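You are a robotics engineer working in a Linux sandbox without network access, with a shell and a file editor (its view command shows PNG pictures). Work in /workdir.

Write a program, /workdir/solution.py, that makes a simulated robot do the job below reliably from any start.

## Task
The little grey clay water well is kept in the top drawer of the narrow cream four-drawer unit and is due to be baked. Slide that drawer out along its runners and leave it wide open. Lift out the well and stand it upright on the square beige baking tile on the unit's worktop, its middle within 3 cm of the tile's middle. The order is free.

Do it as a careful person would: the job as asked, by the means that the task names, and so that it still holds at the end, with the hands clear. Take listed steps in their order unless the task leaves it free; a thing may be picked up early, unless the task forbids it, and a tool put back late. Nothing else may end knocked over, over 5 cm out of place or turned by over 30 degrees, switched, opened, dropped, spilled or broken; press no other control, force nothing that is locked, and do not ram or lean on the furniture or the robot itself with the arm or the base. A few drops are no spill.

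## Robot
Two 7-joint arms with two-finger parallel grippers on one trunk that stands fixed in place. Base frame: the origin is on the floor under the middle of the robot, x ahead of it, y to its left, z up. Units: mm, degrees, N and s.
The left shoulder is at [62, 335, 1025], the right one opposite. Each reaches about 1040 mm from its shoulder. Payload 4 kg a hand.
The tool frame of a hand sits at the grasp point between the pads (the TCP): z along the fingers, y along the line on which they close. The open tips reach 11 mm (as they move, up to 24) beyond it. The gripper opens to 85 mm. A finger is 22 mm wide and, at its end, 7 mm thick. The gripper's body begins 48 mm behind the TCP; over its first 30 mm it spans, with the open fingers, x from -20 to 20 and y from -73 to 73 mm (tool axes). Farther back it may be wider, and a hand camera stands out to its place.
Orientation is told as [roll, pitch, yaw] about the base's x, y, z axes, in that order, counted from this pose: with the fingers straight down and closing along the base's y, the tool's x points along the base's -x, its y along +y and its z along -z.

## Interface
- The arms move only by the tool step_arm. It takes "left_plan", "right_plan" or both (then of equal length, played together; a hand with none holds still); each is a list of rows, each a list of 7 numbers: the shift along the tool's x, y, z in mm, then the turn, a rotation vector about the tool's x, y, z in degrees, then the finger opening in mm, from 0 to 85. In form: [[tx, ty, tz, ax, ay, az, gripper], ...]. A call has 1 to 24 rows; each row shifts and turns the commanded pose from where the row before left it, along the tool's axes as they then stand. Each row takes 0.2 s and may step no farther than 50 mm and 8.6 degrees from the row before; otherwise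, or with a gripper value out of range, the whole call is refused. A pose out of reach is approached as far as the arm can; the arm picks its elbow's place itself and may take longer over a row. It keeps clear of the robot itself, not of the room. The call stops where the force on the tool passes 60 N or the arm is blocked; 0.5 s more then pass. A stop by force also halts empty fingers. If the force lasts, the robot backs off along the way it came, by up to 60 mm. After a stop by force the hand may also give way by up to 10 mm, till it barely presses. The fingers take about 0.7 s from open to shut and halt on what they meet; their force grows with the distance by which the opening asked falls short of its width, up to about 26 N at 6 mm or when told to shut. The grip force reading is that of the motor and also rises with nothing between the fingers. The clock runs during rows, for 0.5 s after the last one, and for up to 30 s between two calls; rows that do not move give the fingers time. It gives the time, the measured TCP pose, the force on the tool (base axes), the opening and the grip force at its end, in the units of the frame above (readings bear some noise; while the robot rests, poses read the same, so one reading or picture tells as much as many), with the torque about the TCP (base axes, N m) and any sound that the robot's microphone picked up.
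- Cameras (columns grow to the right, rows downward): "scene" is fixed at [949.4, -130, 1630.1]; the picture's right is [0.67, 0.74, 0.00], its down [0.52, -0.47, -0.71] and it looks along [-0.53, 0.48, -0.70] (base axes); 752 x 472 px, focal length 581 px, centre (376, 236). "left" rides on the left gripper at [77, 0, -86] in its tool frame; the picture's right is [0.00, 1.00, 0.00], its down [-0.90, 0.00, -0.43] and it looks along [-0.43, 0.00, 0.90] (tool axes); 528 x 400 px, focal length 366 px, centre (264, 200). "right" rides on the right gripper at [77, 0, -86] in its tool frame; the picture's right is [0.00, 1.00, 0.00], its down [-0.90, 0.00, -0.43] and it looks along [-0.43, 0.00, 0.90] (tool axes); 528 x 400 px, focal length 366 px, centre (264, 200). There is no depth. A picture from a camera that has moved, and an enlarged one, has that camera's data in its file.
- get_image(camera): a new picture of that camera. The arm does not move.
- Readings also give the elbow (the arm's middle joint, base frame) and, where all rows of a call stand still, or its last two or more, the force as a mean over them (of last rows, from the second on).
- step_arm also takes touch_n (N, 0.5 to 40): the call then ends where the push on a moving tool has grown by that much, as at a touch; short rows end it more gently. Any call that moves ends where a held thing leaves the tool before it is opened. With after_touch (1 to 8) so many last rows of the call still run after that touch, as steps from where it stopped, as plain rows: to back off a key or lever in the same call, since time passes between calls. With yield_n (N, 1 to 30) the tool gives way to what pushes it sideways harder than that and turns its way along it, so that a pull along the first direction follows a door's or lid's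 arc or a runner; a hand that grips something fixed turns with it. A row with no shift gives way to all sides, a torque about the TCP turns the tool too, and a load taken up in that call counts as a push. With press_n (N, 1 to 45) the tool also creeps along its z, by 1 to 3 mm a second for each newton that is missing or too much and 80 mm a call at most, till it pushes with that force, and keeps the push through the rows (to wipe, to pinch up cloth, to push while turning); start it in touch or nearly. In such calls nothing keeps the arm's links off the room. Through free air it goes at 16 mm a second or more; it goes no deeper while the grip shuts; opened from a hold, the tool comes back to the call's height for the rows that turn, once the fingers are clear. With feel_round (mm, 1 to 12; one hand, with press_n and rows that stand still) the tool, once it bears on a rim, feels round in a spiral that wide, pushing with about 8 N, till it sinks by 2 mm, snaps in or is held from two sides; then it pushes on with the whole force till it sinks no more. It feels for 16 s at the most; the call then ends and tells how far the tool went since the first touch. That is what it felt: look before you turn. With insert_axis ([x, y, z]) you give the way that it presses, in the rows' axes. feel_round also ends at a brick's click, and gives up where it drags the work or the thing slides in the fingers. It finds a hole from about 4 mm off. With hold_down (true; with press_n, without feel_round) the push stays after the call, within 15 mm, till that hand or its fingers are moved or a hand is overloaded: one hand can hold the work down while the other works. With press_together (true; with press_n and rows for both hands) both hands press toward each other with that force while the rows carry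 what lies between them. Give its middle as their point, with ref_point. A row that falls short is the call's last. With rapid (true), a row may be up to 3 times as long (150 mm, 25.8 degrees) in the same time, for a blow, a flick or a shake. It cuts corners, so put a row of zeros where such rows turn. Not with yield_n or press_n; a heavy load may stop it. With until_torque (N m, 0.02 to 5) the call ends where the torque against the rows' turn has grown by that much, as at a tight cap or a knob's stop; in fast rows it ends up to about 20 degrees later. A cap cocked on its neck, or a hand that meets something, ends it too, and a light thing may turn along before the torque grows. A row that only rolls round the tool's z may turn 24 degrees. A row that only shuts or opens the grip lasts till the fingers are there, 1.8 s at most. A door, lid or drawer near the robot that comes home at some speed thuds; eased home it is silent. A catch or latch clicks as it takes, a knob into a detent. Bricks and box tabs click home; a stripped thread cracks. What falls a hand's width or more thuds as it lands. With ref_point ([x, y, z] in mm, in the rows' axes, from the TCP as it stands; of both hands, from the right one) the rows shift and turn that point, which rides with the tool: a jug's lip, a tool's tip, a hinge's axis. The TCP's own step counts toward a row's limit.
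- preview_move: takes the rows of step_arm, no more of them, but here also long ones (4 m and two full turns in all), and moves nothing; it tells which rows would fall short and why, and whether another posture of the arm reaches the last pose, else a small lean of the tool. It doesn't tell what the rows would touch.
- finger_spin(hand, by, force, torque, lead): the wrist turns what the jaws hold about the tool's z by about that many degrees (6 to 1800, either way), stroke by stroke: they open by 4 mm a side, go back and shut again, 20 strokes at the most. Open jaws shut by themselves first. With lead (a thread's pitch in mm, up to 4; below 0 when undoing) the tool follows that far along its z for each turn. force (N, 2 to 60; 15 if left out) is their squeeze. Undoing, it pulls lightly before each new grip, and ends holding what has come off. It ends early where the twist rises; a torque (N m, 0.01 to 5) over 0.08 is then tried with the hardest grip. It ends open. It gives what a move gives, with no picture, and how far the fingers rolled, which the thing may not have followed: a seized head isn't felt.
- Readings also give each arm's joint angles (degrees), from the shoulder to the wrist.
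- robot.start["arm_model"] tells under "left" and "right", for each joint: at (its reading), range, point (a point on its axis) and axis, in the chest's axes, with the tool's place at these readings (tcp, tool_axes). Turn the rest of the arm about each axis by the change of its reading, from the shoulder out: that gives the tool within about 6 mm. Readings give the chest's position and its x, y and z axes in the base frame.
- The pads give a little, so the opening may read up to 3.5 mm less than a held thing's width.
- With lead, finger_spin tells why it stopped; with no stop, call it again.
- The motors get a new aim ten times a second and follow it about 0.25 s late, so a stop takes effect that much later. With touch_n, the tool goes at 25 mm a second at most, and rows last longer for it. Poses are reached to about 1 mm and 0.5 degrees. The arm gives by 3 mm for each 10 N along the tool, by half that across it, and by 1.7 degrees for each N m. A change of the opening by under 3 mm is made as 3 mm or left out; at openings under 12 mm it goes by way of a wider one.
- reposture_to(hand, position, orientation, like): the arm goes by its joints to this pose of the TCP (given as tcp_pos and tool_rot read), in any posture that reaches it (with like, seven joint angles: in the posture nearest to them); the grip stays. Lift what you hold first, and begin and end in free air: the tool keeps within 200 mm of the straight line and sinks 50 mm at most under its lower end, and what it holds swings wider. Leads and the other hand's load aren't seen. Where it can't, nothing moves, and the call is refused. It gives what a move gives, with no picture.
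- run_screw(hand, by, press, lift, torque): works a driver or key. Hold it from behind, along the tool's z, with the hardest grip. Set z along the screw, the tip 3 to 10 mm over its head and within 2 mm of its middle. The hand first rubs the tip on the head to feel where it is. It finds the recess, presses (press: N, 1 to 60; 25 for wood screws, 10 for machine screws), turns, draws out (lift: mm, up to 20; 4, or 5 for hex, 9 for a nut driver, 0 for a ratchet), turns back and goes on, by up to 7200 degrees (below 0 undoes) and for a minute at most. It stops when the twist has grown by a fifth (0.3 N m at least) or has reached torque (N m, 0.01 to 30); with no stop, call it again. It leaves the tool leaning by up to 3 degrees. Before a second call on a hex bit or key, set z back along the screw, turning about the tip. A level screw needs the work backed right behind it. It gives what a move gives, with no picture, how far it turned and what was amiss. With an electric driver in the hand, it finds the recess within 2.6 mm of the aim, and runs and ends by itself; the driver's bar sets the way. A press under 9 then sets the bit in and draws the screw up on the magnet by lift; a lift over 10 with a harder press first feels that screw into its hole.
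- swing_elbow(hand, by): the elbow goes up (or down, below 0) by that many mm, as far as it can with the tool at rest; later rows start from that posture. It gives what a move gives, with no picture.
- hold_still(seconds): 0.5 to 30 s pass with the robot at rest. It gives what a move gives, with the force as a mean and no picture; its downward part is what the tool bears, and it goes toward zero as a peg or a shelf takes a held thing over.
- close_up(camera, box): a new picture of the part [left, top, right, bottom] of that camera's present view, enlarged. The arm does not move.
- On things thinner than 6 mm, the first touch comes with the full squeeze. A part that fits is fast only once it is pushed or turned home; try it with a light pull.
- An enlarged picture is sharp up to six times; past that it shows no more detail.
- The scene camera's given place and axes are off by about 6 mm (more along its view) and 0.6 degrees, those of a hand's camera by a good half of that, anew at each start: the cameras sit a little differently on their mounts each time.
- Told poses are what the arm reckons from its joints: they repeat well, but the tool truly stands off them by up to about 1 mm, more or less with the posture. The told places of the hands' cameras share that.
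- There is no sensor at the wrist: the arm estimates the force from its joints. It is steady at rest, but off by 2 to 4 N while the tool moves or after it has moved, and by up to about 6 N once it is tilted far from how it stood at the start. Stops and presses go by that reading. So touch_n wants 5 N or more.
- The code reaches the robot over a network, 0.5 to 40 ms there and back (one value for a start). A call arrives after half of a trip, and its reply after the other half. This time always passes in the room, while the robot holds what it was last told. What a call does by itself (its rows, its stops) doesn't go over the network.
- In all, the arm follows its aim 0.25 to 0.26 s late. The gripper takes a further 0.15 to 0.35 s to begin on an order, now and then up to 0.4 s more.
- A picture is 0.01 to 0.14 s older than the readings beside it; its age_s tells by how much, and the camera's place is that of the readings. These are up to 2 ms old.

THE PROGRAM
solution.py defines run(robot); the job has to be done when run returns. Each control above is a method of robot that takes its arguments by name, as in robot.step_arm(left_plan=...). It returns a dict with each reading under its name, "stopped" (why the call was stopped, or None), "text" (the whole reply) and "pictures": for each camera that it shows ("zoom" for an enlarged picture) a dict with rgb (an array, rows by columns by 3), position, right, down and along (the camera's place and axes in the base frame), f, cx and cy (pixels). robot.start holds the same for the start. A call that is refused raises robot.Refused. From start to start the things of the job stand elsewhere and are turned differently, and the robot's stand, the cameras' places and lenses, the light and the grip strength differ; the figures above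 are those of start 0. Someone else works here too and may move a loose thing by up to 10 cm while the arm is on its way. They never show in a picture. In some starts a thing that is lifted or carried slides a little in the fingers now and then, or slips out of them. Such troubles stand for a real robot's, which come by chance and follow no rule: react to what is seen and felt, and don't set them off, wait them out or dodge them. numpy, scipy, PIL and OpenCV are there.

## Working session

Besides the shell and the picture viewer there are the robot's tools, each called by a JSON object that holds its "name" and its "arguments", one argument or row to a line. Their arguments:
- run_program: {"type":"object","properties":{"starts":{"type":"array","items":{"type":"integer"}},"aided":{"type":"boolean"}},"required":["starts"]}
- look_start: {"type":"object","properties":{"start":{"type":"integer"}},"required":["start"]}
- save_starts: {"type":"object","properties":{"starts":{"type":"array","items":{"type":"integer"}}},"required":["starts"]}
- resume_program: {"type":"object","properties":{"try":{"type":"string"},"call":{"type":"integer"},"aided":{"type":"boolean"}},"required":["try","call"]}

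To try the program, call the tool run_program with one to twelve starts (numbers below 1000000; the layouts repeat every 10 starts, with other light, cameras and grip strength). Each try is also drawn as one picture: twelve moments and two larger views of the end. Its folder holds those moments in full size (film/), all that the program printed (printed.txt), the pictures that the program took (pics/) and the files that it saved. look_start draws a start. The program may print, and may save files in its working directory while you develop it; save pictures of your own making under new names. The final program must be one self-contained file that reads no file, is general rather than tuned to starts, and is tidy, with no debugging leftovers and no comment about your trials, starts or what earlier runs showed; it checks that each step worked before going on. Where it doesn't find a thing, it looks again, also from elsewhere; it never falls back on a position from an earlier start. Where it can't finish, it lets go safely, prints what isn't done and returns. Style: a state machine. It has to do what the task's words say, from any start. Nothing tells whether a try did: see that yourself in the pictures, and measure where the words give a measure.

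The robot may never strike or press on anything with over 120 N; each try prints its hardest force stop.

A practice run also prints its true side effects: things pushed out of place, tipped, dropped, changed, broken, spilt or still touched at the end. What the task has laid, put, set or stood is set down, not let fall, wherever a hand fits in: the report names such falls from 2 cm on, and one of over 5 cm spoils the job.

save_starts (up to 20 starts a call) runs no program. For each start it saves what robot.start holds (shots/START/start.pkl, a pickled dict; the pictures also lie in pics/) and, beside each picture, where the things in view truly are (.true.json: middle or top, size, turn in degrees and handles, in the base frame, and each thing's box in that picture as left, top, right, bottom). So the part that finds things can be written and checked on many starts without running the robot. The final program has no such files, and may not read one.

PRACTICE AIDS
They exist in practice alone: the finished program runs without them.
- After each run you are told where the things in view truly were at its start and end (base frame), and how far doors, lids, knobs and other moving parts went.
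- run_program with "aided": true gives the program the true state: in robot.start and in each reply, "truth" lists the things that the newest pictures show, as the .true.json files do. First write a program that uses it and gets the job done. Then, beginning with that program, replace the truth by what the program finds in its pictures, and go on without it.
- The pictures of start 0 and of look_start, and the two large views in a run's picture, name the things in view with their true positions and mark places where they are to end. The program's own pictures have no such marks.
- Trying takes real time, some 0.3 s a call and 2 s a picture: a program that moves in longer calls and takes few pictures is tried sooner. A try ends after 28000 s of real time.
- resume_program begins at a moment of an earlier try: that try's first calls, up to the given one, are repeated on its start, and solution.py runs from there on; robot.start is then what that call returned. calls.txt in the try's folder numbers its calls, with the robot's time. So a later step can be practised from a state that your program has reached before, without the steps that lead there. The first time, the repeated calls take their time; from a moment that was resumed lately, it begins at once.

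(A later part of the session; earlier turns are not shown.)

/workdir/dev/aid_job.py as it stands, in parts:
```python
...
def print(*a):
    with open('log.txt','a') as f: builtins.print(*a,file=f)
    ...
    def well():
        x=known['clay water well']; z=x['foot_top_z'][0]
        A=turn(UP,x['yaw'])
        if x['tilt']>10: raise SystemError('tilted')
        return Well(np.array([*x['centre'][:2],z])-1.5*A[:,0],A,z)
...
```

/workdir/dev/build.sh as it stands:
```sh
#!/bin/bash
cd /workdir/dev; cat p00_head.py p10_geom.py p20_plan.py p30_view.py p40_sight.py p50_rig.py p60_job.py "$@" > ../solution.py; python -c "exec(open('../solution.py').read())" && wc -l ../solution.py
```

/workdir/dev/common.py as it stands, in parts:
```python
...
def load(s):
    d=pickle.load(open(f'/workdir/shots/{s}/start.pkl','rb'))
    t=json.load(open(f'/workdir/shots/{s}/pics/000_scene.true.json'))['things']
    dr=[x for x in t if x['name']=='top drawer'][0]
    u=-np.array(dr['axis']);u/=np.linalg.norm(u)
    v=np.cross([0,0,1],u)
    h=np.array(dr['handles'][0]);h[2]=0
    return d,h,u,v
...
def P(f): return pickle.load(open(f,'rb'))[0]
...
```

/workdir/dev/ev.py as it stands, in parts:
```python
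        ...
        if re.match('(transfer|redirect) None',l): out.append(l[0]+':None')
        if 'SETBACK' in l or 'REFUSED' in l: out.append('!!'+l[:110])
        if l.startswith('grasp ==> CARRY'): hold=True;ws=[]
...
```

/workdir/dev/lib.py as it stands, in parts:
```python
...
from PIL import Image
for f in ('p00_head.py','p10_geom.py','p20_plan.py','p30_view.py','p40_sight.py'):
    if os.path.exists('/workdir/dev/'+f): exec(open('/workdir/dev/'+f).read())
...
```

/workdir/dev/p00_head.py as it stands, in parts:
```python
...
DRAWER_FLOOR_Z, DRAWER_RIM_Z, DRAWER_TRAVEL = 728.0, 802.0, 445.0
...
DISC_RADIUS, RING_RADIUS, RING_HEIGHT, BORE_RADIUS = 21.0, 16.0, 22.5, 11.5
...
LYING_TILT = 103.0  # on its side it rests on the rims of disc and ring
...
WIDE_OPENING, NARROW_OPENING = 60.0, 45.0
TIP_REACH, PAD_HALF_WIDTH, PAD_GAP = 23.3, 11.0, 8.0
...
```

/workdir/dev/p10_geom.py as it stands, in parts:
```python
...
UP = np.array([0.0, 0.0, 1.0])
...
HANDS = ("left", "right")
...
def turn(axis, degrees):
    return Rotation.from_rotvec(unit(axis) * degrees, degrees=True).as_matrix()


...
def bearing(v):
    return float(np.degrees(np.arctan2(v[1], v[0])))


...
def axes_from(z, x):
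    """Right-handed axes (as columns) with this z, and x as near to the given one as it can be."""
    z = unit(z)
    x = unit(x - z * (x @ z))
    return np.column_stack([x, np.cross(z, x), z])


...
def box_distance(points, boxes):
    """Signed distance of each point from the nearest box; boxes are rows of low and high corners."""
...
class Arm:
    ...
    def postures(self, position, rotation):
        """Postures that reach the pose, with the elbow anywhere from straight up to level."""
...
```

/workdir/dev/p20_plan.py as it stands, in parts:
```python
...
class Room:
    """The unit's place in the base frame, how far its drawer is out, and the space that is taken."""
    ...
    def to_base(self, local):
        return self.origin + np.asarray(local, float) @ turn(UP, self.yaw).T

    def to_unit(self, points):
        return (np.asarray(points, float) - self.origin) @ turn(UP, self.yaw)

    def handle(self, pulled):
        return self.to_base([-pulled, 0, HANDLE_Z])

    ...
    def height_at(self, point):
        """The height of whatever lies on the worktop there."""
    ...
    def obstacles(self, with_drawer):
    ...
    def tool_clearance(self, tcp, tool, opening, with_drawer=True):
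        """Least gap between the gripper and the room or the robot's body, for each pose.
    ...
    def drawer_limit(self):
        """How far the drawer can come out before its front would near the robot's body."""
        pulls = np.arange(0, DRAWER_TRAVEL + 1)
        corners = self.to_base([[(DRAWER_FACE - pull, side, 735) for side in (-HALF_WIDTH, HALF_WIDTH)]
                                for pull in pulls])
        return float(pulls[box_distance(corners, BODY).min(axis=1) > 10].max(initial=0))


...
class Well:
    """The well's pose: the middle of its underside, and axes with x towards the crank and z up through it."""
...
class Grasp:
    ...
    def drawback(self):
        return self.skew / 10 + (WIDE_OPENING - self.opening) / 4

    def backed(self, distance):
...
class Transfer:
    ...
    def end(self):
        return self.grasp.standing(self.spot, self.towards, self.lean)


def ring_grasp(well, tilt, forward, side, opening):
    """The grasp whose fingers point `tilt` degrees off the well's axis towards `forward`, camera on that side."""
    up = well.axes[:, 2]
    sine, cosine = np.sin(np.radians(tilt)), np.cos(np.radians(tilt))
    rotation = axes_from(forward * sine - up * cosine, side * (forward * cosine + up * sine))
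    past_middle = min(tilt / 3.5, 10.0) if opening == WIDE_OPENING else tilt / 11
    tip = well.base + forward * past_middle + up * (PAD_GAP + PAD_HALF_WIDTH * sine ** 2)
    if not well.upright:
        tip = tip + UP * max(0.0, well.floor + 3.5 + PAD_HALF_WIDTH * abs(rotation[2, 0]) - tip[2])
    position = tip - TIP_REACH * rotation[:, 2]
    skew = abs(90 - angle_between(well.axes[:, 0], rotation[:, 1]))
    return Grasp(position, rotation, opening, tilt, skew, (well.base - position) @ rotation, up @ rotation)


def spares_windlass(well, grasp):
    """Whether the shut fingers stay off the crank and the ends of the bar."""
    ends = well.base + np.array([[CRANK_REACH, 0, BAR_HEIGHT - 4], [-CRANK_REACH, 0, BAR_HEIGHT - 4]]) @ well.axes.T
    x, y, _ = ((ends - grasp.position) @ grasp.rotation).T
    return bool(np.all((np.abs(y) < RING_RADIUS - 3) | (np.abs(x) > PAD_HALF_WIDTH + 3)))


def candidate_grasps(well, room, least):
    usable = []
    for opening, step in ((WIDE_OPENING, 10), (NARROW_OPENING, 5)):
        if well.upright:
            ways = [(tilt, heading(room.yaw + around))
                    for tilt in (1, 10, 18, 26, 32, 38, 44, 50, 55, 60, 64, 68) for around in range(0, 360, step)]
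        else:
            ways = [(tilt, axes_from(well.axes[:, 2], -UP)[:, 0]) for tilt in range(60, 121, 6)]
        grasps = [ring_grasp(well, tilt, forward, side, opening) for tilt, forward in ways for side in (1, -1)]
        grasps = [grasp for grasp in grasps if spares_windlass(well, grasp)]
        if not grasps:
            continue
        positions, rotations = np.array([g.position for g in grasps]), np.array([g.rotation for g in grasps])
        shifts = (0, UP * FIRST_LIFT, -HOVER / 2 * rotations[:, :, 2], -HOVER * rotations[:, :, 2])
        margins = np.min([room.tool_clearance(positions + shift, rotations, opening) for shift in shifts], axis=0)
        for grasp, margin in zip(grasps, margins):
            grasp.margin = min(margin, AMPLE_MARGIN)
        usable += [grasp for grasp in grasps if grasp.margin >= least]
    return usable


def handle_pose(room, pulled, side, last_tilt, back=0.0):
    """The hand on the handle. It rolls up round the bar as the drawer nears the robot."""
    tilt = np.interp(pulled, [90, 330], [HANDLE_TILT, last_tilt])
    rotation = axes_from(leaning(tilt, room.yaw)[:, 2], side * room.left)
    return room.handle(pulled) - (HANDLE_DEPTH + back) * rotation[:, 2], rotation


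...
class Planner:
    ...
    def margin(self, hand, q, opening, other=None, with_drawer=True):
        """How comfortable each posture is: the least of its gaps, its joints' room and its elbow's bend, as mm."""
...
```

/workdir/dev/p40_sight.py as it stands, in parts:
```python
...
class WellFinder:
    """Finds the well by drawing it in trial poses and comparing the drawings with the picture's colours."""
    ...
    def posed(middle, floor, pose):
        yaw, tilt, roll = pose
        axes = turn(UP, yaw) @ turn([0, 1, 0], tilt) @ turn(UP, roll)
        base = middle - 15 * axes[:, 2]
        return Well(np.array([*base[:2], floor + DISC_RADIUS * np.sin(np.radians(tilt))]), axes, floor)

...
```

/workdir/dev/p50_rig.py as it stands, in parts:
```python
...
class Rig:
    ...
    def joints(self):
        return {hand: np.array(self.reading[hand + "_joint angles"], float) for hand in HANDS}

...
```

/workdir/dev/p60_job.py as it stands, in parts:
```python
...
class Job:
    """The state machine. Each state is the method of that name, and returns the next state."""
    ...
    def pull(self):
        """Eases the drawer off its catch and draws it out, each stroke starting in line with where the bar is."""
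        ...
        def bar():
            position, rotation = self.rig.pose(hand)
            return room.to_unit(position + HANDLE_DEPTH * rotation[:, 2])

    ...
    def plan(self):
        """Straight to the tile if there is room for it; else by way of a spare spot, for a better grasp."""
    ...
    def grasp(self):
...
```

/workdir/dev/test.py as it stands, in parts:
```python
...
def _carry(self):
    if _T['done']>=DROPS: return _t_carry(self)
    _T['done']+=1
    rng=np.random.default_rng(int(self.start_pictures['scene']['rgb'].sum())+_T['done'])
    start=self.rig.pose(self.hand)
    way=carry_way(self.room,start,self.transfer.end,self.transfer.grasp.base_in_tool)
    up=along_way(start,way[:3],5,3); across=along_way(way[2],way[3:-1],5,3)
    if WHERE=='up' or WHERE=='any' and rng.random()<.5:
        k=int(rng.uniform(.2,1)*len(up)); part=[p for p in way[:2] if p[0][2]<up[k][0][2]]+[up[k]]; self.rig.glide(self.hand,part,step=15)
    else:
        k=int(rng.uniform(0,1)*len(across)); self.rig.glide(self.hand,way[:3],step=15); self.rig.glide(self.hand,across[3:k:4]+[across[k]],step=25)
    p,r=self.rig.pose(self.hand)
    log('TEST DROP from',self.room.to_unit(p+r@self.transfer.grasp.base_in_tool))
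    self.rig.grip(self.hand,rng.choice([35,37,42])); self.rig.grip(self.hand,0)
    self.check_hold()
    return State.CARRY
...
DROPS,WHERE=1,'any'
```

```bash
cd /workdir/dev; sed -i "s/        if 'SETBACK' in l/        if l.startswith('TEST'): out.append(l[5:])\n        if 'SETBACK' in l/" ev.py; python ev.py 011; for s in 4 6; do echo "== $s"; sed -n '/TEST DROP/,$p' ../runs/011_start$s/log.txt | grep -v "^      repo\|^route\|get_image\|^find_tile\|close_up" | cut -c1-230 | head -60; done
```

```text
011_start3 W(-333,-42,728,-2) | t:l t44 o45 az-145 gm14.0 m14.0 TILE | DROP from [-333.8  -42.7  769.3] | w0.0-34.6 | W(-326,-55,728,0) | t:l t50 o60 az-130 gm12.5 m12.5 TILE | w31.8-32.9 | W(341,29,876,116) | W(347,28,876,116)
011_start4 W(-60,-76,728,62) | t:l t38 o45 az-75 gm10.8 m10.8 TILE | DROP from [-59.2 -80.  912.8] | w0.0-35.6 | W(-165,-59,748,-158 LYING) | t:l t60 o60 az-23 gm3.1 m3.1 TILE | t:r t60 o45 az-23 gm9.8 m9.8 spot | w32.9-32.9 | W(61,120,870,102) | t:l t26 o60 az60 gm14.0 m14.0 TILE | w31.5-31.5 | W(326,33,876,56)
011_start5 W(-278,-31,728,96) | t:l t55 o45 az-150 gm14.0 m12.7 TILE | DROP from [199.6  12.  912.2] | w0.0-34.8 | W(217,16,888,54) | t:l t55 o60 az40 gm14.0 m14.0 TILE | w33.3-33.3 | W(336,35,876,15) | W(340,32,876,15)
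011_start6 W(6,-36,728,94) | t:r t64 o60 az-20 gm14.0 m11.3 TILE | DROP from [-36.2 -38.5 775.1] | w0.0-35.3 | W(-30,-75,728,77) | t:l t55 o45 az-75 gm4.3 m4.3 TILE | t:l t55 o45 az-75 gm4.3 m4.3 spot | W(47,-70,728,73) | t:None | t:None | t:r t68 o45 az-30 gm0.3 m0.3 spot | w32.3-32.3 | W(56,119,870,99) | t:l t38 o60 az90 gm14.0 m8.7 TILE | w32.7-32.7 | W(335,32,876,4)
011_start7 W(-40,-33,728,124) | t:l t60 o60 az-30 gm14.0 m9.1 TILE | DROP from [-40.4 -31.5 858.2] | w0.0-37.5 | W(-59,-52,728,114) | t:l t60 o60 az-40 gm14.0 m10.5 TILE | w32.7-32.7 | W(340,32,876,144)
011_start9 W(-184,-31,728,148) | t:l t26 o60 az-100 gm14.0 m14.0 TILE | DROP from [-184.6  -31.8  882.5] | w0.0-34.8 | W(-212,-18,728,109) | t:l t32 o60 az-120 gm14.0 m14.0 TILE | w31.7-32.0 | W(333,26,876,49)
== 4
TEST DROP from [-59.2 -80.  912.8]
      step l 72.2 [586.9, 115.1, 943.1] F [0.5, 1.7, 0.3] w 35.6 q [ 41  24  30 114 -74  21  80]  
      step l 73.5 [586.9, 115.1, 943.1] F [0.5, 1.7, 0.2] w 0.0 q [ 41  24  30 114 -74  21  80]  
      hold_still {'seconds': 2}
      step l 77.3 [586.9, 115.1, 943.2] F [0.4, 1.7, 0.2] w 45.5 q [ 41  24  30 114 -74  21  80]  
retreat 70.0 (0.0s)
      step l 79.7 [550.8, 136.6, 1038.3] F [1.0, 0.9, 0.1] w 45.5 q [ 56  11  46 112 -40  29  48]  
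      TRUE {'centre': [491.0, 41.0, 742.0], 'size': [46.0, 42.0, 50.0], 'yaw': -60.0, 'tilt': 104, 'foot_top_z': [708.0, 777.0]}
      step l 83.8 [539.9, 358.5, 1153.3] F [0.7, 0.0, -0.1] w 85.1 q [ 50   7  71  90 -25  66  41]  
      TRUE {'centre': [491.0, 41.0, 742.0], 'size': [46.0, 42.0, 50.0], 'yaw': -60.0, 'tilt': 104, 'foot_top_z': [708.0, 777.0]}
      TRUE {'centre': [491.0, 41.0, 742.0], 'size': [46.0, 42.0, 50.0], 'yaw': -60.0, 'tilt': 104, 'foot_top_z': [708.0, 777.0]}
fit score 1718 fit 0.78 base [506.9  49.4 748.5] unit [-165.1  -59.9  748.5] upright False yaw -158 (0.4s)
locate_well ==> PLAN (0.9s)
transfer left tilt 60 op 60.0 az -23 top True skew 60 gm 3.1 to [329.6  34.  876. ] az -14 lean 0.0 m 3.1 (0.8s)
transfer right tilt 60 op 45.0 az -23 top False skew 60 gm 9.8 to [ 58. 122. 870.] az -2 lean 0.0 m 9.8 (2.7s)
plan ==> REACH (3.6s)
      step r 94.0 [400.2, -440.0, 1194.2] F [-2.5, -1.6, -0.5] w 45.3 q [-17   6   2  72   0 101  18]  
      TRUE {'centre': [491.0, 41.0, 742.0], 'size': [46.0, 42.0, 50.0], 'yaw': -60.0, 'tilt': 104, 'foot_top_z': [708.0, 777.0]}
      TRUE {'centre': [491.0, 41.0, 742.0], 'size': [46.0, 42.0, 50.0], 'yaw': -60.0, 'tilt': 104, 'foot_top_z': [708.0, 777.0]}
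fit score 802 fit 0.59 base [508.9  50.7 748.5] unit [-162.9  -60.4  748.5] upright False yaw -156 (0.4s)
      step r 105.5 [436.0, 21.5, 807.8] F [-0.5, -1.6, 0.4] w 45.3 q [ 36  45 -28 129 -53 -50  29]  
      TRUE {'centre': [491.0, 41.0, 742.0], 'size': [46.0, 42.0, 50.0], 'yaw': -60.0, 'tilt': 104, 'foot_top_z': [708.0, 777.0]}
      TRUE {'centre': [491.0, 41.0, 742.0], 'size': [46.0, 42.0, 50.0], 'yaw': -60.0, 'tilt': 104, 'foot_top_z': [708.0, 777.0]}
fit score 946 fit 0.64 base [509.7  49.9 748.5] unit [-162.9  -61.5  748.5] upright False yaw -158 (0.4s)
      step r 107.1 [462.0, 30.5, 780.3] F [0.2, -1.3, 0.3] w 45.3 q [ 34  50 -27 125 -49 -50  29]  
      TRUE {'centre': [491.0, 41.0, 742.0], 'size': [46.0, 42.0, 50.0], 'yaw': -60.0, 'tilt': 104, 'foot_top_z': [708.0, 777.0]}
fit score 926 fit 0.63 base [510.2  50.3 748.5] unit [-162.2  -61.6  748.5] upright False yaw -158 (0.4s)
reach ==> GRASP (1.4s)
      step r 109.8 [482.9, 38.5, 756.6] F [-0.9, 0.2, 0.1] w 45.3 q [ 34  54 -26 121 -46 -50  29]  
      step r 111.7 [482.4, 39.1, 756.6] F [-0.1, 0.8, 0.4] w 32.9 q [ 34  54 -26 121 -46 -49  29]  
grasp ==> CARRY (0.0s)
      step r 114.8 [481.5, 39.0, 921.6] F [-1.9, 0.8, -1.9] w 32.9 q [ 35  28 -23 118 -80 -31  60]  
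      step r 120.1 [553.2, 290.5, 938.2] F [-1.6, 0.2, 0.4] w 32.9 q [ 34  52 -37  85 -63 -29 -80]  
      step r 121.4 [527.0, 325.0, 939.0] F [-1.5, -0.5, -1.1] w 32.9 q [  38   57  -44   83  -57  -42 -106]  
carry ==> SET_DOWN (0.0s)
      step r 126.1 [528.3, 325.4, 898.5] F [0.1, 0.0, 0.2] w 32.9 q [  37   61  -43   84  -49  -44 -113]  STOP stopped in row 19 (right hand): the force on the tool changed by as much as was asked; the commanded pose now lies on t
      step r 127.4 [527.4, 324.9, 898.4] F [0.7, 0.0, -1.2] w 60.7 q [  38   61  -43   84  -50  -44 -112]  
retreat 70.0 (0.0s)
      step r 129.8 [482.7, 283.8, 972.8] F [-1.2, -0.1, -2.3] w 60.7 q [  35   49  -46   95  -58  -46 -111]  
set_down ==> LOCATE_WELL (0.0s)
      TRUE {'centre': [539.0, 337.0, 895.0], 'size': [46.0, 42.0, 50.0], 'yaw': 106.0, 'tilt': 0, 'foot_top_z': [870.0, 920.0]}
fit score 913 fit 0.58 base [541.  337.1 870. ] unit [ 61.6 120.4 870. ] upright True yaw 102 (0.3s)
locate_well ==> PLAN (0.5s)
transfer left tilt 26 op 60.0 az 60 top False skew 3 gm 14.0 to [329.6  34.  876. ] az 11 lean 0.0 m 14.0 (4.1s)
plan ==> REACH (4.1s)
      step l 145.3 [400.2, 440.2, 1194.4] F [1.4, 0.6, 0.2] w 60.5 q [-17   7   1  72   0 101  18]  
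      TRUE {'centre': [539.0, 337.0, 895.0], 'size': [46.0, 42.0, 50.0], 'yaw': 106.0, 'tilt': 0, 'foot_top_z': [870.0, 920.0]}
      TRUE {'centre': [539.0, 337.0, 895.0], 'size': [46.0, 42.0, 50.0], 'yaw': 106.0, 'tilt': 0, 'foot_top_z': [870.0, 920.0]}
fit score 952 fit 0.70 base [537.3 334.4 870. ] unit [ 57.  121.2 870. ] upright True yaw 107 (0.3s)
      step l 150.6 [545.3, 302.4, 964.5] F [0.5, 0.7, 0.3] w 60.5 q [16 37  0 75 22 83 53]  
      TRUE {'centre': [539.0, 337.0, 895.0], 'size': [46.0, 42.0, 50.0], 'yaw': 106.0, 'tilt': 0, 'foot_top_z': [870.0, 920.0]}
fit score 960 fit 0.72 base [537.8 334.1 870. ] unit [ 57.1 120.6 870. ] upright True yaw 105 (0.3s)
      step l 152.2 [541.5, 318.3, 929.3] F [0.4, 0.7, -0.4] w 60.5 q [16 38  0 80 23 76 51]  
      TRUE {'centre': [539.0, 337.0, 895.0], 'size': [46.0, 42.0, 50.0], 'yaw': 106.0, 'tilt': 0, 'foot_top_z': [870.0, 920.0]}
fit score 998 fit 0.76 base [537.5 335.3 870. ] unit [ 57.8 121.7 870. ] upright True yaw 105 (0.3s)
reach ==> GRASP (1.5s)
      step l 154.8 [538.8, 332.7, 900.8] F [1.0, 0.2, 0.5] w 60.5 q [14 39  0 84 24 72 51]  
      step l 156.2 [538.6, 332.3, 901.7] F [0.8, 0.2, -0.3] w 31.5 q [14 39  0 84 24 72 51]  
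grasp ==> CARRY (0.0s)
      step l 157.5 [538.6, 332.3, 943.1] F [0.9, 0.8, -0.7] w 31.5 q [14 36  0 81 23 77 53]  
== 6
TEST DROP from [-36.2 -38.5 775.1]
      step r 82.0 [561.0, 101.0, 802.4] F [1.0, 0.6, 2.0] w 35.3 q [  68   67    4   76   74   64 -138]  
      step r 83.3 [561.0, 101.0, 802.4] F [1.0, 0.5, 2.2] w 0.0 q [  68   67    4   76   74   64 -138]  
      hold_still {'seconds': 2}
      step r 87.3 [561.0, 101.0, 802.4] F [1.0, 0.5, 1.9] w 60.4 q [  68   67    4   76   74   64 -138]  
retreat 70.0 (0.0s)
      step r 89.8 [502.3, 121.7, 889.9] F [1.6, 1.0, 0.9] w 60.4 q [  72   58    1   78   69   72 -132]  
      TRUE {'centre': [577.0, 59.0, 753.0], 'size': [46.0, 42.0, 50.0], 'yaw': -106.0, 'tilt': 0, 'foot_top_z': [728.0, 778.0]}
      TRUE {'centre': [577.0, 59.0, 753.0], 'size': [46.0, 42.0, 50.0], 'yaw': -106.0, 'tilt': 0, 'foot_top_z': [728.0, 778.0]}
fit score 970 fit 0.71 base [576.5  59.6 728. ] unit [-30.9 -75.8 728. ] upright True yaw 77 (0.3s)
locate_well ==> PLAN (0.5s)
transfer left tilt 55 op 45.0 az -75 top True skew 28 gm 4.3 to [338.2  29.6 876. ] az -11 lean 0.0 m 4.3 (1.2s)
transfer left tilt 55 op 45.0 az -75 top True skew 28 gm 4.3 to [ 58. 122. 870.] az -37 lean 0.0 m 4.3 (3.8s)
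plan ==> REACH (5.0s)
      step l 107.2 [399.9, 439.7, 1194.7] F [0.1, -1.3, -0.3] w 45.2 q [-14   6   5  72   0 101  19]  
      TRUE {'centre': [577.0, 59.0, 753.0], 'size': [46.0, 42.0, 50.0], 'yaw': -106.0, 'tilt': 0, 'foot_top_z': [728.0, 778.0]}
      TRUE {'centre': [577.0, 59.0, 753.0], 'size': [46.0, 42.0, 50.0], 'yaw': -106.0, 'tilt': 0, 'foot_top_z': [728.0, 778.0]}
fit score 942 fit 0.76 base [578.7  61.5 728. ] unit [-28.7 -74.  728. ] upright True yaw 73 (0.3s)
      step l 118.3 [560.4, 130.0, 795.5] F [1.0, 1.6, 0.3] w 45.2 q [ -8  54  -3 108 -85  52 158]  
      TRUE {'centre': [654.0, 63.0, 753.0], 'size': [46.0, 42.0, 50.0], 'yaw': -109.0, 'tilt': 0, 'foot_top_z': [728.0, 778.0]}
      TRUE {'centre': [654.0, 63.0, 753.0], 'size': [46.0, 42.0, 50.0], 'yaw': -109.0, 'tilt': 0, 'foot_top_z': [728.0, 778.0]}
fit score 1146 fit 0.73 base [654.4  65.3 728. ] unit [ 47.  -70.3 728. ] upright True yaw 73 (0.3s)
retreat 70.0 (0.0s)
      step l 121.2 [545.3, 185.9, 891.5] F [2.2, 0.3, 0.8] w 45.2 q [-13  41   1 110 -72  60 146]  
reach ==> PLAN (1.0s)
transfer None (0.8s)
transfer None (0.9s)
transfer right tilt 68 op 45.0 az -30 top True skew 77 gm 0.3 to [ 58. 122. 870.] az -1 lean 0.0 m 0.3 (3.2s)
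plan ==> REACH (4.8s)
      step r 135.7 [400.0, -439.9, 1194.8] F [1.0, 0.5, 0.0] w 45.5 q [-14   6   4  72  -1 101  19]  
      TRUE {'centre': [654.0, 63.0, 753.0], 'size': [46.0, 42.0, 50.0], 'yaw': -109.0, 'tilt': 0, 'foot_top_z': [728.0, 778.0]}
      TRUE {'centre': [654.0, 63.0, 753.0], 'size': [46.0, 42.0, 50.0], 'yaw': -109.0, 'tilt': 0, 'foot_top_z': [728.0, 778.0]}
fit score 781 fit 0.55 base [653.  64. 728.] unit [ 45.6 -71.6 728. ] upright True yaw 73 (0.3s)
      step r 149.1 [583.7, 104.0, 780.8] F [0.3, 0.7, 2.2] w 45.5 q [  66   78    3   56   68   77 -132]  
      TRUE {'centre': [654.0, 63.0, 753.0], 'size': [46.0, 42.0, 50.0], 'yaw': -109.0, 'tilt': 0, 'foot_top_z': [728.0, 778.0]}
fit score 981 fit 0.63 base [654.3  63.1 728. ] unit [ 46.9 -72.4 728. ] upright True yaw 73 (0.3s)
      step r 150.5 [615.8, 85.6, 766.3] F [2.7, 0.6, 3.0] w 45.5 q [  63   79    4   56   70   73 -132]  
      TRUE {'centre': [654.0, 63.0, 753.0], 'size': [46.0, 42.0, 50.0], 'yaw': -109.0, 'tilt': 0, 'foot_top_z': [728.0, 778.0]}
fit score 1026 fit 0.68 base [653.7  63.  728. ] unit [ 46.3 -72.6 728. ] upright True yaw 73 (0.3s)
reach ==> GRASP (1.2s)
      step r 153.0 [639.8, 70.3, 754.3] F [1.5, 0.1, 2.2] w 45.5 q [  61   81    5   54   70   71 -132]  
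      step r 154.6 [639.3, 70.9, 754.4] F [1.5, -0.2, 2.7] w 32.3 q [  61   81    5   54   70   71 -132]  
grasp ==> CARRY (0.0s)
      step r 158.9 [561.2, 69.9, 938.3] F [1.5, -0.1, 2.1] w 32.3 q [  66   57    3   71   68   79 -127]  
      step r 162.0 [648.9, 259.2, 937.7] F [1.3, 0.8, 1.8] w 32.3 q [  63   66    1   51   80   57 -109]  
carry ==> SET_DOWN (0.0s)
      step r 166.5 [649.3, 256.9, 896.1] F [0.1, 0.3, 6.9] w 32.3 q [  64   69    2   52   81   56 -113]  
      step r 168.2 [649.2, 256.9, 896.0] F [1.3, 0.4, 1.1] w 60.4 q [  64   69    2   52   81   56 -113]  
retreat 70.0 (0.0s)
      step r 170.7 [584.7, 257.2, 957.2] F [1.2, 0.4, 1.2] w 60.4 q [  69   60    2   60   79   60 -114]  
set_down ==> LOCATE_WELL (0.0s)
      TRUE {'centre': [665.0, 255.0, 895.0], 'size': [46.0, 42.0, 50.0], 'yaw': -80.0, 'tilt': 0, 'foot_top_z': [870.0, 920.0]}
      TRUE {'centre': [665.0, 255.0, 895.0], 'size': [46.0, 42.0, 50.0], 'yaw': -80.0, 'tilt': 0, 'foot_top_z': [870.0, 920.0]}
fit score 966 fit 0.64 base [664.1 254.9 870. ] unit [ 56.9 119.4 870. ] upright True yaw 99 (0.3s)
locate_well ==> PLAN (0.5s)
transfer left tilt 38 op 60.0 az 90 top True skew 9 gm 14.0 to [334.4  32.6 876. ] az -4 lean 0.0 m 8.7 (3.6s)
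plan ==> REACH (3.6s)
      step l 193.2 [664.1, 207.6, 996.2] F [1.1, -0.4, -1.7] w 60.4 q [  34   61   32   29    9  105 -103]  
      TRUE {'centre': [665.0, 255.0, 895.0], 'size': [46.0, 42.0, 50.0], 'yaw': -80.0, 'tilt': 0, 'foot_top_z': [870.0, 920.0]}
      TRUE {'centre': [665.0, 255.0, 895.0], 'size': [46.0, 42.0, 50.0], 'yaw': -80.0, 'tilt': 0, 'foot_top_z': [870.0, 920.0]}
```

```bash
cd /workdir/dev; nproc; free -g | head -2; cat > t7.py <<'E'
from lib import *
from multiprocessing import Pool
for f in ('p50_rig.py','p60_job.py'): exec(open(f).read())
class FakeRobot:
    def __init__(s,st): s.start=st
@functools.lru_cache(None)
def job_for(s,place=None):
    st,h,u,v=load(s); job=Job(FakeRobot(st)); room=job.room
    room.origin[:2],room.yaw=(h[:2],round(bearing(u)/15)*15) if place is None else (place[:2],place[2])
    room.tile=np.array([*room.to_base([335,35,0])[:2],room.yaw+3]); room.trivet=room.to_base([140,0,884])
    job.pull_plan=job.planner.pull(job.rig.joints())
    room.pulled=min(job.pull_plan.distance,443) if job.pull_plan else 0
    job.rig.reading=dict(st,**{h+'_joint angles':job.planner.parked[h] for h in HANDS})
    return job
def plan_for(job,well):
    job.well=well; job.planner.failed_grasps.clear()
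    try: job.plan(); return job.transfer
    except Setback: return None
def up(room,u,v,yaw,z=DRAWER_FLOOR_Z): return Well(room.to_base([u,v,z]),turn(UP,room.yaw+yaw),z)
def cell(a):
    s,u,v,yaw=a; job=job_for(s); t=plan_for(job,up(job.room,u,v,yaw))
    return '  ..  ' if t is None else '%3.0f%s%2d'%(t.margin,'T' if t.spot[2]==876 else 's',t.grasp.tilt)
if __name__=='__main__':
    with Pool(os.cpu_count()) as P:
        for s,yaws in((6,(-85,)),(8,(33,)),(2,(126,)),(4,(16,))):
            for yaw in yaws:
                print('layout',s,'yaw',yaw); us=(20,35,50,65,80,95); vs=(-78,-60,-30,0,30,60,78)
                R=P.map(cell,[(s,u,v,yaw) for u in us for v in vs])
                for i,u in enumerate(us): print('%4d'%u,' '.join(R[i*len(vs):(i+1)*len(vs)]))
E
time python t7.py
```

```text
2
               total        used        free      shared  buff/cache   available
Mem:               3           0           3           0           0           3
layout 6 yaw -85
  20   3T60   8T64  12T44  14T55  13T55   8T60  -2s60
  35   0s68   8T64  11T44  12T60  11T60   8T60  -2s60
  50   ..     4T64   5T64   9s68  10s64   4T64   ..  
  65   ..     ..     0s68   0s68   0s68   ..     ..  
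  80   ..     ..     ..     ..     ..     ..     ..  
  95   ..     ..     ..     ..     ..     ..     ..  
layout 8 yaw 33
  20   3T60  14T60  14T60  14T55  13T60  12T55  -2s50
  35   0s68   6T64  12T60  10T60  12T60   5T60  -2s55
  50   ..     4T64   9s68   9s68   9s68   4T64   ..  
  65   ..     ..     0s68   0s68   0s68   ..     ..  
  80   ..     ..     ..     ..     ..     ..     ..  
  95   ..     ..     ..     ..     ..     ..     ..  
layout 2 yaw 126
  20   3T60  10T60  14T60  14T60  12T60   8T60  -1s50
  35   0s68   6T64  12T60  14T60   9T60   8T60  -2s55
  50   ..     0T64  10T64   9s68   9s68   4T64   ..  
  65   ..     ..     0s68   0s68   0s68   ..     ..  
  80   ..     ..     ..     ..     ..     ..     ..  
  95   ..     ..     ..     ..     ..     ..     ..  
layout 4 yaw 16
  20   1T55   9T64  14T55  14T55  14T55  12T55  -2s50
  35   0s68   8T64  12T60  12T60  12T60   8T60  -2s55
  50   ..     5s68   9s68   9s68   9s68   4T64   ..  
  65   ..     ..     0s68   0s68   0s68   ..     ..  
  80   ..     ..     ..     ..     ..     ..     ..  
  95   ..     ..     ..     ..     ..     ..     ..  
real	4m59.655s
user	9m1.726s
sys	0m5.632s
```

```bash
cd /workdir/dev; cat > t8.py <<'E'
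from t7 import *
def stand(a):
    u,v,yaw=a; o=-(turn(UP,yaw)@[u,v,0]); place=(o[0],o[1],yaw)
    room=Room(o,yaw)
    pts=np.array([(x,y,700) for x in(-90,166) for y in np.linspace(-465,465,20)])
    if box_distance(room.to_unit(pts),room.obstacles(False)).min()<30: return None
    if room.drawer_limit()<380: return None
    T=room.to_base([335,35,876]); reach=min(np.linalg.norm(T-[62,s*335,1025]) for s in(1,-1))
    if reach>1020: return None
    job=job_for(0,place); p=job.pull_plan
    s='%5d %4d %3d reach %4d limit %3d pull %s'%(u,v,yaw,reach,room.drawer_limit(),p and (p.hand[0],int(p.distance)))
    if p is None: return s
    rng=np.random.default_rng(abs(u*7+v*3+yaw))
    for k in range(3):
        wu,wv,wy=rng.uniform(105,455),rng.uniform(-80,78),rng.uniform(0,180)
        t=plan_for(job,up(job.room,wu-job.room.pulled,wv,wy))
        s+=' | (%d,%d) '%(wu,wv)+('NONE' if t is None else '%s%3.0f%s'%(t.hand[0],t.margin,'T' if t.spot[2]==876 else 's'))
        if t is not None and t.spot[2]!=876:
            A=t.end[1]@t.grasp.rotation.T@job.well.axes
            t=plan_for(job,Well(t.spot,A,870.)); s+='>'+('NONE' if t is None else '%s%3.0f%s'%(t.hand[0],t.margin,'T' if t.spot[2]==876 else 's'))
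    return s
if __name__=='__main__':
    with Pool(2) as P:
        for r in P.imap(stand,[(u,v,yaw) for yaw in(0,45,-45) for u in(-560,-610,-660,-710,-760) for v in range(-335,416,100)]):
            if r: print(r,flush=True)
E
time timeout 570 python t8.py
```

```text
 -560  265   0 reach  852 limit 423 pull ('l', 348) | (159,67) r 10T | (424,-52) NONE | (215,56) r 14T
 -610  265   0 reach  901 limit 445 pull ('l', 396) | (146,24) r 14T | (374,-8) r 14T | (325,4) r  8T
 -660 -335   0 reach  945 limit 445 pull None
 -660 -235   0 reach  947 limit 445 pull ('r', 445) | (118,-3) l 14T | (433,-53) l 14T | (298,44) l 14s>l 14T
 -660 -135   0 reach  959 limit 445 pull ('r', 445) | (411,27) l 14T | (300,-63) l 13T | (232,-17) l 10T
 -660  -35   0 reach  981 limit 445 pull ('r', 445) | (346,-6) l 12T | (129,60) l 13s>l 14T | (440,42) l 13T
 -660   65   0 reach  992 limit 445 pull ('l', 445) | (316,-2) r 13T | (218,12) l 14s>r 14T | (261,39) l 14s>r 14T
 -660  165   0 reach  966 limit 445 pull ('l', 445) | (170,51) r 13T | (282,-51) r 10T | (177,6) r 12T
 -660  265   0 reach  950 limit 445 pull ('l', 445) | (424,-8) r 13T | (233,-33) r 11T | (224,12) r  8T
 -710 -335   0 reach  994 limit 445 pull ('l', 192) | (137,-33) l -1s>l 14T | (129,-25) l  6s>l 14T | (406,77) NONE
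 -710 -235   0 reach  996 limit 445 pull ('r', 445) | (452,-35) l 12T | (147,-39) l  6T | (272,-72) l  7T
 -710 -135   0 reach 1007 limit 445 pull ('r', 445) | (173,-69) l  8T | (423,-78) l  0T | (134,76) l 11s>l 14T
 -710  165   0 reach 1015 limit 445 pull ('l', 445) | (318,65) r 14s>r 14T | (376,45) r 14s>r 14T | (316,45) r 14s>r 14T
 -710  265   0 reach  999 limit 445 pull ('l', 445) | (356,29) r 14s>r 14T | (227,68) r  6T | (201,-2) r 14s>r 12T
 -560  265  45 reach  760 limit 445 pull ('l', 445) | (335,-8) l 14T | (214,-68) l 11T | (231,63) l 14T
 -610  165  45 reach  753 limit 416 pull ('l', 416) | (431,21) l 14T | (106,-31) l 11T | (416,-19) l 11T
 -610  265  45 reach  801 limit 445 pull ('l', 445) | (430,-23) l 14T | (363,52) l  8T | (293,2) l 14T
 -660  165  45 reach  797 limit 445 pull ('l', 445) | (139,-19) l  9T | (362,-2) l 14T | (221,72) l 13T
 -660  265  45 reach  843 limit 445 pull ('l', 445) | (241,-48) l 14T | (414,-10) l 14T | (386,30) l 14T
 -710 -235  45 reach  782 limit 416 pull None
 -710   65  45 reach  809 limit 416 pull ('r', 416) | (158,-8) l 14T | (194,15) l 14T | (168,-71) l 10T
 -710  165  45 reach  843 limit 445 pull ('l', 445) | (174,-16) l 12T | (148,-40) l 14T | (151,52) l 14T
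 -710  265  45 reach  886 limit 445 pull ('l', 445) | (173,0) l 13T | (233,46) l 14T | (146,-26) l 14T
 -760 -235  45 reach  831 limit 445 pull None
 -760 -135  45 reach  828 limit 413 pull None
 -760   65  45 reach  857 limit 445 pull ('l', 445) | (164,-24) l 14T | (336,-72) l 14T | (338,37) l 14T
 -760  165  45 reach  888 limit 445 pull ('l', 445) | (422,-78) l  4T | (391,-30) l 14T | (140,63) l 11T
 -760  265  45 reach  929 limit 445 pull ('l', 445) | (345,-25) l 10T | (304,50) l 13T | (294,-23) l 14T
 -710  165 -45 reach  781 limit 393 pull None
 -710  265 -45 reach  779 limit 386 pull None
 -760  -35 -45 reach  868 limit 436 pull ('r', 132) | (424,7) NONE | (236,-74) NONE | (231,0) NONE
 -760  165 -45 reach  830 limit 443 pull None
 -760  265 -45 reach  828 limit 436 pull None
real	3m18.221s
user	6m22.738s
sys	0m3.029s
```

```bash
cd /workdir/dev; cat > t9.py <<'E'
from t7 import *
for u,v,yaw in((-710,165,-45),(-760,265,-45),(-760,-35,-45),(-760,-135,45),(-660,-335,0),(-560,265,0),(-610,265,0)):
    o=-(turn(UP,yaw)@[u,v,0]); job=job_for(0,(o[0],o[1],yaw)); room=job.room; room.pulled=0; pl=job.planner
    print((u,v,yaw),'handle',room.handle(0),'parked margins',[pl.margin(h,pl.parked[h][None],85.)[0].round(1) for h in HANDS],'start',[pl.margin(h,np.array([load(0)[0][h+'_joint angles']]),85.)[0].round(1) for h in HANDS])
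    for hand in HANDS:
        arm=pl.arms[hand]
        for side in(1,-1):
            row=[]
            for pull in (0,150,300,400):
                P=handle_pose(room,pull,side,26); q=arm.postures(*P)
                row.append('  -- ' if not len(q) else '%5.1f'%pl.margin(hand,q,26.,with_drawer=False).max())
            print('   ',hand,side,*row,'tool',room.tool_clearance(P[0][None],P[1][None],26.,False).round(1))
E
python t9.py
```

```text
(-710, 165, -45) handle [ 385.4 -618.7  761. ] parked margins [np.float64(-59.6), np.float64(11.0)] start [np.float64(-71.9), np.float64(17.2)]
    left 1   --   16.9 -28.3 -56.1 tool [-56.1]
    left -1   --   16.9 -29.8 -56.1 tool [-56.1]
    right 1   --    --    --    --  tool [-56.1]
    right -1   --    --    --    --  tool [-56.1]
(-760, 265, -45) handle [ 350.  -724.8  761. ] parked margins [np.float64(-159.6), np.float64(11.0)] start [np.float64(-160.2), np.float64(17.2)]
    left 1   --    --    --  -44.4 tool [-44.4]
    left -1   --    --    --  -24.6 tool [-24.6]
    right 1   2.5   --    --    --  tool [-44.4]
    right -1   2.5   --    --    --  tool [-24.6]
(-760, -35, -45) handle [ 562.1 -512.7  761. ] parked margins [np.float64(11.0), np.float64(11.0)] start [np.float64(18.0), np.float64(17.2)]
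    left 1   --   26.1  33.4  32.2 tool [70.2]
    left -1   --   26.1  33.5  32.3 tool [59.4]
    right 1  12.5   2.4   --    --  tool [70.2]
    right -1  12.5   2.4   --    --  tool [59.4]
(-760, -135, 45) handle [441.9 632.9 761. ] parked margins [np.float64(11.0), np.float64(11.0)] start [np.float64(18.0), np.float64(17.2)]
    left 1   --    --    --    --  tool [-37.]
    left -1   --    --    --    --  tool [-37.4]
    right 1   --   12.9  -9.7 -37.0 tool [-37.]
    right -1   --   13.0   8.4 -37.4 tool [-37.4]
(-660, -335, 0) handle [660. 335. 761.] parked margins [np.float64(11.0), np.float64(11.0)] start [np.float64(18.0), np.float64(17.2)]
    left 1  14.9   --    --    --  tool [34.9]
    left -1  14.9   --    --    --  tool [34.2]
    right 1   --   14.4  18.1   6.3 tool [34.9]
    right -1   --   14.5  18.0   6.3 tool [34.2]
(-560, 265, 0) handle [ 560. -265.  761.] parked margins [np.float64(-2.4), np.float64(11.0)] start [np.float64(-10.2), np.float64(17.2)]
    left 1  14.9  27.6  11.8 -25.8 tool [-25.8]
    left -1  14.9  27.5  11.8 -28.0 tool [-28.]
    right 1   4.1   --    --    --  tool [-25.8]
    right -1   4.1   --    --    --  tool [-28.]
(-610, 265, 0) handle [ 610. -265.  761.] parked margins [np.float64(-2.4), np.float64(11.0)] start [np.float64(-10.2), np.float64(17.2)]
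    left 1  14.9  26.3  26.4  -3.8 tool [-3.8]
    left -1  14.9  26.3  26.5 -15.8 tool [-15.8]
    right 1  10.1   --    --    --  tool [-3.8]
    right -1  10.1   --    --    --  tool [-15.8]
```

```bash
cd /workdir/dev; cat > t10.py <<'E'
from t7 import *
def one(k):
    rng=np.random.default_rng(k); s=k%10; job=job_for(s); room=job.room
    top=k%4==3
    while True:
        if top: u,v,z=rng.uniform(40,400),rng.uniform(-120,125),870
        else: u,v,z=rng.uniform(95,470)-room.pulled,rng.uniform(-85,85),728
        m=room.to_base([u,v,z]); z=room.height_at(m) if top else z
        w=WellFinder.posed(m,z,(room.yaw+(yaw:=rng.uniform(0,360)),LYING_TILT,rng.uniform(55,125)))
        P=room.to_unit([w.base+21*w.axes[:,i]*sg for i in(0,1) for sg in(1,-1)]+[w.base+50*w.axes[:,2]+16*sg*w.axes[:,0] for sg in(1,-1)])
        if top or np.abs(P[:,1]).max()<103 and P[:,0].min()>68-room.pulled: break
    t=plan_for(job,w)
    return (top,t is not None),'L%d (%4d,%4d,%d) yaw %3d '%(s,u,v,z,yaw)+('NONE' if t is None else '%s m%3.0f%s t%d lean %d'%(t.hand[0],t.margin,'T' if t.spot[2]==876 else 's',t.grasp.tilt,t.lean))
if __name__=='__main__':
    with Pool(2) as P: R=P.map(one,range(120),1)
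    print(Counter(r[0] for r in R))
    for r in R:
        if not r[0][1]: print(r[1])
    print([r[1].split('yaw')[1][5:] for r in R if r[0][1]][:40])
E
time timeout 570 python t10.py
```

```text
Counter({(False, True): 61, (False, False): 29, (True, False): 20, (True, True): 10})
L4 (   5,   1,728) yaw 351 NONE
L5 ( -46,  52,728) yaw 185 NONE
L7 ( 265,  99,876) yaw 279 NONE
L0 (  37, -49,728) yaw 298 NONE
L3 ( -23,  60,728) yaw 291 NONE
L4 ( -36, -23,728) yaw 252 NONE
L5 ( 289,  79,876) yaw 123 NONE
L7 ( -31, -57,728) yaw 200 NONE
L9 ( 191, 106,870) yaw  98 NONE
L3 ( 289,  37,876) yaw  46 NONE
L5 (-347, -52,728) yaw 356 NONE
L7 ( 291, -43,870) yaw  43 NONE
L8 ( -28,  65,728) yaw 275 NONE
L1 ( 365,-103,870) yaw 242 NONE
L4 (-346,  63,728) yaw  87 NONE
L5 ( 161,  -7,888) yaw 336 NONE
L9 ( 220,  12,888) yaw  48 NONE
L1 (   9,  45,728) yaw  45 NONE
L3 ( 274,-109,870) yaw   7 NONE
L6 (  14, -71,728) yaw  98 NONE
L7 ( 307,  64,876) yaw 167 NONE
L1 ( 379, -44,870) yaw  91 NONE
L3 (-343,  37,728) yaw 119 NONE
L5 ( 339,  93,876) yaw  78 NONE
L6 ( -52, -82,728) yaw 353 NONE
L9 ( 251,  82,870) yaw  42 NONE
L0 (-199, -80,728) yaw  19 NONE
L3 ( 241, 123,870) yaw  70 NONE
L4 (   5,   3,728) yaw  23 NONE
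L6 (  21,  32,728) yaw  26 NONE
L4 ( -12,   3,728) yaw 243 NONE
L7 ( -53,   8,728) yaw  87 NONE
L8 (-190,  70,728) yaw 186 NONE
L9 ( 371,-102,870) yaw 332 NONE
L2 (  26,  60,728) yaw  78 NONE
L3 ( 153,-109,870) yaw 226 NONE
L7 ( 245,  71,870) yaw  62 NONE
L5 ( 234, 103,870) yaw  81 NONE
L8 (   5,  59,728) yaw  25 NONE
L0 (  -7,  16,728) yaw 103 NONE
L1 (   5, -23,728) yaw 282 NONE
L3 ( 152, -65,888) yaw  65 NONE
L4 ( -33,  32,728) yaw  77 NONE
L6 (  36, -61,728) yaw 117 NONE
L0 (  27,   2,728) yaw 256 NONE
L6 (-260,  64,728) yaw 344 NONE
L7 ( -19, -58,728) yaw 217 NONE
L8 (-183,  64,728) yaw  26 NONE
L9 ( 384,  59,876) yaw 294 NONE
['l m  5s t90 lean 20', 'r m 14s t84 lean 14', 'r m 14s t90 lean 20', 'l m  1s t108 lean 32', 'r m 14s t66 lean 0', 'r m 14T t60 lean 0', 'l m  0s t90 lean 20', 'l m 14T t60 lean 0', 'r m 14s t102 lean 32', 'l m 14s t78 lean 8', 'l m 14s t84 lean 14', 'l m 13s t72 lean 2', 'l m 10s t78 lean 8', 'l m 12T t60 lean 0', 'r m 14s t84 lean 14', 'l m 10s t72 lean 2', 'r m 14s t108 lean 32', 'l m 14s t72 lean 2', 'r m 14s t84 lean 14', 'l m 13s t72 lean 2', 'r m 14s t84 lean 14', 'l m 13s t102 lean 32', 'r m 14s t90 lean 20', 'l m  6s t108 lean 32', 'r m 14s t108 lean 32', 'l m 10s t90 lean 20', 'r m 14s t78 lean 8', 'l m 14s t66 lean 0', 'r m 14s t84 lean 14', 'l m  1s t66 lean 0', 'l m 14T t60 lean 0', 'l m 12s t66 lean 0', 'l m 14s t90 lean 20', 'r m 14s t102 lean 32', 'r m 14s t72 lean 2', 'r m 14s t72 lean 2', 'l m  5s t114 lean 32', 'l m -1s t66 lean 0', 'r m 14s t72 lean 2', 'l m 14s t84 lean 14']
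real	6m10.859s
user	12m7.681s
sys	0m1.877s
```

```bash
cd /workdir/dev; python - <<'E'
def sub(f,a,b):
    s=open(f).read(); assert s.count(a)==1,(f,a,s.count(a)); open(f,'w').write(s.replace(a,b))
sub('p20_plan.py','''            ways = [(tilt, axes_from(well.axes[:, 2], -UP)[:, 0]) for tilt in range(60, 121, 6)]
''','''            down, widest = axes_from(well.axes[:, 2], -UP)[:, 0], 14 if opening == WIDE_OPENING else 22
            ways = [(tilt, turn(well.axes[:, 2], roll) @ down)
                    for tilt in range(42, 121, 6) for roll in np.linspace(-widest, widest, 5)]
''')
sub('p20_plan.py','''        tip = tip + UP * max(0.0, well.floor + 3.5 + PAD_HALF_WIDTH * abs(rotation[2, 0]) - tip[2])
''','''        lowest = tip[2] - np.abs(rotation[2, :2]) @ (PAD_HALF_WIDTH, opening / 2 + 7)
        tip = tip - rotation[:, 2] * max(0.0, well.floor + 3.5 - lowest) / -rotation[2, 2]
''')
E
(timeout 1500 python t10.py > t10.out 2>&1 &); sleep 560; cat t10.out
```

```text
Counter({(False, True): 78, (True, True): 17, (True, False): 13, (False, False): 12})
L4 (   5,   1,728) yaw 351 NONE
L7 ( 265,  99,876) yaw 279 NONE
L0 (  37, -49,728) yaw 298 NONE
L5 ( 289,  79,876) yaw 123 NONE
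L7 ( 291, -43,870) yaw  43 NONE
L1 ( 365,-103,870) yaw 242 NONE
L5 ( 161,  -7,888) yaw 336 NONE
L1 (   9,  45,728) yaw  45 NONE
L3 ( 274,-109,870) yaw   7 NONE
L6 (  14, -71,728) yaw  98 NONE
L1 ( 379, -44,870) yaw  91 NONE
L5 ( 339,  93,876) yaw  78 NONE
L6 ( -52, -82,728) yaw 353 NONE
L3 ( 241, 123,870) yaw  70 NONE
L4 (   5,   3,728) yaw  23 NONE
L6 (  21,  32,728) yaw  26 NONE
L9 ( 371,-102,870) yaw 332 NONE
L2 (  26,  60,728) yaw  78 NONE
L7 ( 245,  71,870) yaw  62 NONE
L5 ( 234, 103,870) yaw  81 NONE
L8 (   5,  59,728) yaw  25 NONE
L1 (   5, -23,728) yaw 282 NONE
L6 (  36, -61,728) yaw 117 NONE
L0 (  27,   2,728) yaw 256 NONE
L9 ( 384,  59,876) yaw 294 NONE
['l m 14s t90 lean 20', 'l m 14s t84 lean 14', 'r m 14s t90 lean 20', 'l m 14s t102 lean 32', 'l m  7T t60 lean 0', 'r m  8T t66 lean 0', 'r m 14T t60 lean 0', 'r m 14s t72 lean 2', 'l m  9T t66 lean 0', 'r m 14s t96 lean 26', 'l m  7s t114 lean 32', 'r m 13s t78 lean 8', 'r m  9T t96 lean 26', 'l m  9s t96 lean 26', 'r m 14T t90 lean 20', 'l m  2s t108 lean 32', 'l m 14s t66 lean 0', 'l m 13s t72 lean 2', 'l m 14T t60 lean 0', 'l m 12s t114 lean 32', 'r m 14s t78 lean 8', 'l m 14T t66 lean 0', 'r m 14T t96 lean 26', 'r m  6T t84 lean 14', 'r m 14s t108 lean 32', 'l m 14s t66 lean 0', 'r m 14s t84 lean 14', 'l m  7T t66 lean 0', 'l m -2s t90 lean 20', 'r m 14T t96 lean 26', 'l m 14s t96 lean 26', 'r m  6T t90 lean 20', 'l m 14s t108 lean 32', 'r m 14s t108 lean 32', 'r m 14s t96 lean 26', 'r m 14s t84 lean 14', 'l m 14s t78 lean 8', 'l m  5T t54 lean 0', 'r m 14T t90 lean 20', 'r m 14s t66 lean 0']
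```

```bash
cd /workdir/dev; python - <<'E'
def sub(f,a,b):
    s=open(f).read(); assert s.count(a)==1,(f,a,s.count(a)); open(f,'w').write(s.replace(a,b))
sub('p20_plan.py','''        tip = tip - rotation[:, 2] * max(0.0, well.floor + 3.5 - lowest) / -rotation[2, 2]
''','''        tip = tip + forward / forward[2] * max(0.0, well.floor + 3.5 - lowest)
''')
sub('p20_plan.py','''def spares_windlass(well, grasp):
    """Whether the shut fingers stay off the crank and the ends of the bar."""
''','''def holds_ring_alone(well, grasp):
    """Whether the shut fingers reach well onto the ring, and stay off the crank and the ends of the bar."""
''')
sub('p20_plan.py','''    return bool(np.all((np.abs(y) < RING_RADIUS - 3) | (np.abs(x) > PAD_HALF_WIDTH + 3)))
''','''    on_ring = (grasp.base_in_tool + (RING_HEIGHT - 7) * grasp.up_in_tool)[2] < TIP_REACH
    return on_ring and np.all((np.abs(y) < RING_RADIUS - 3) | (np.abs(x) > PAD_HALF_WIDTH + 3))
''')
sub('p20_plan.py','if spares_windlass(well, grasp)]','if holds_ring_alone(well, grasp)]')
sub('p20_plan.py','''        return self.skew / 10 + (WIDE_OPENING - self.opening) / 4
''','''        return self.skew / 10 + (WIDE_OPENING - self.opening) / 4 + 12 * abs(self.rotation[2, 1])
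''')
E
python - <<'E'
import sys; sys.path.insert(0,'/workdir/dev')
from lib import *
w=Well(np.zeros(3),np.eye(3),0.)
for op in(60.,45.):
    print([ (t,round(float((g.base_in_tool+15.5*g.up_in_tool)[2]),1)) for t in (1,10,26,44,55,64,68) for g in [ring_grasp(w,t,np.array([1.,0,0]),1,op)]])
E
sed -i "s/^DROPS,WHERE=.*/DROPS,WHERE=1,'high'/" test.py
python - <<'E'
s=open('/workdir/dev/test.py').read()
s=s.replace("    if WHERE=='up' or WHERE=='any' and rng.random()<.5:\n        k=int(rng.uniform(.2,1)*len(up))","    if WHERE=='high' or WHERE=='any' and rng.random()<.5:\n        k=int(rng.uniform(.8 if WHERE=='high' else .2,1)*len(up))")
open('/workdir/dev/test.py','w').write(s)
E
./build.sh dbg.py test.py
```

```text
[(1, 15.8), (10, 15.7), (26, 15.2), (44, 14.8), (55, 15.0), (64, 14.9), (68, 14.8)]
[(1, 15.8), (10, 16.1), (26, 17.4), (44, 18.9), (55, 19.1), (64, 18.7), (68, 18.3)]
1646 ../solution.py
```

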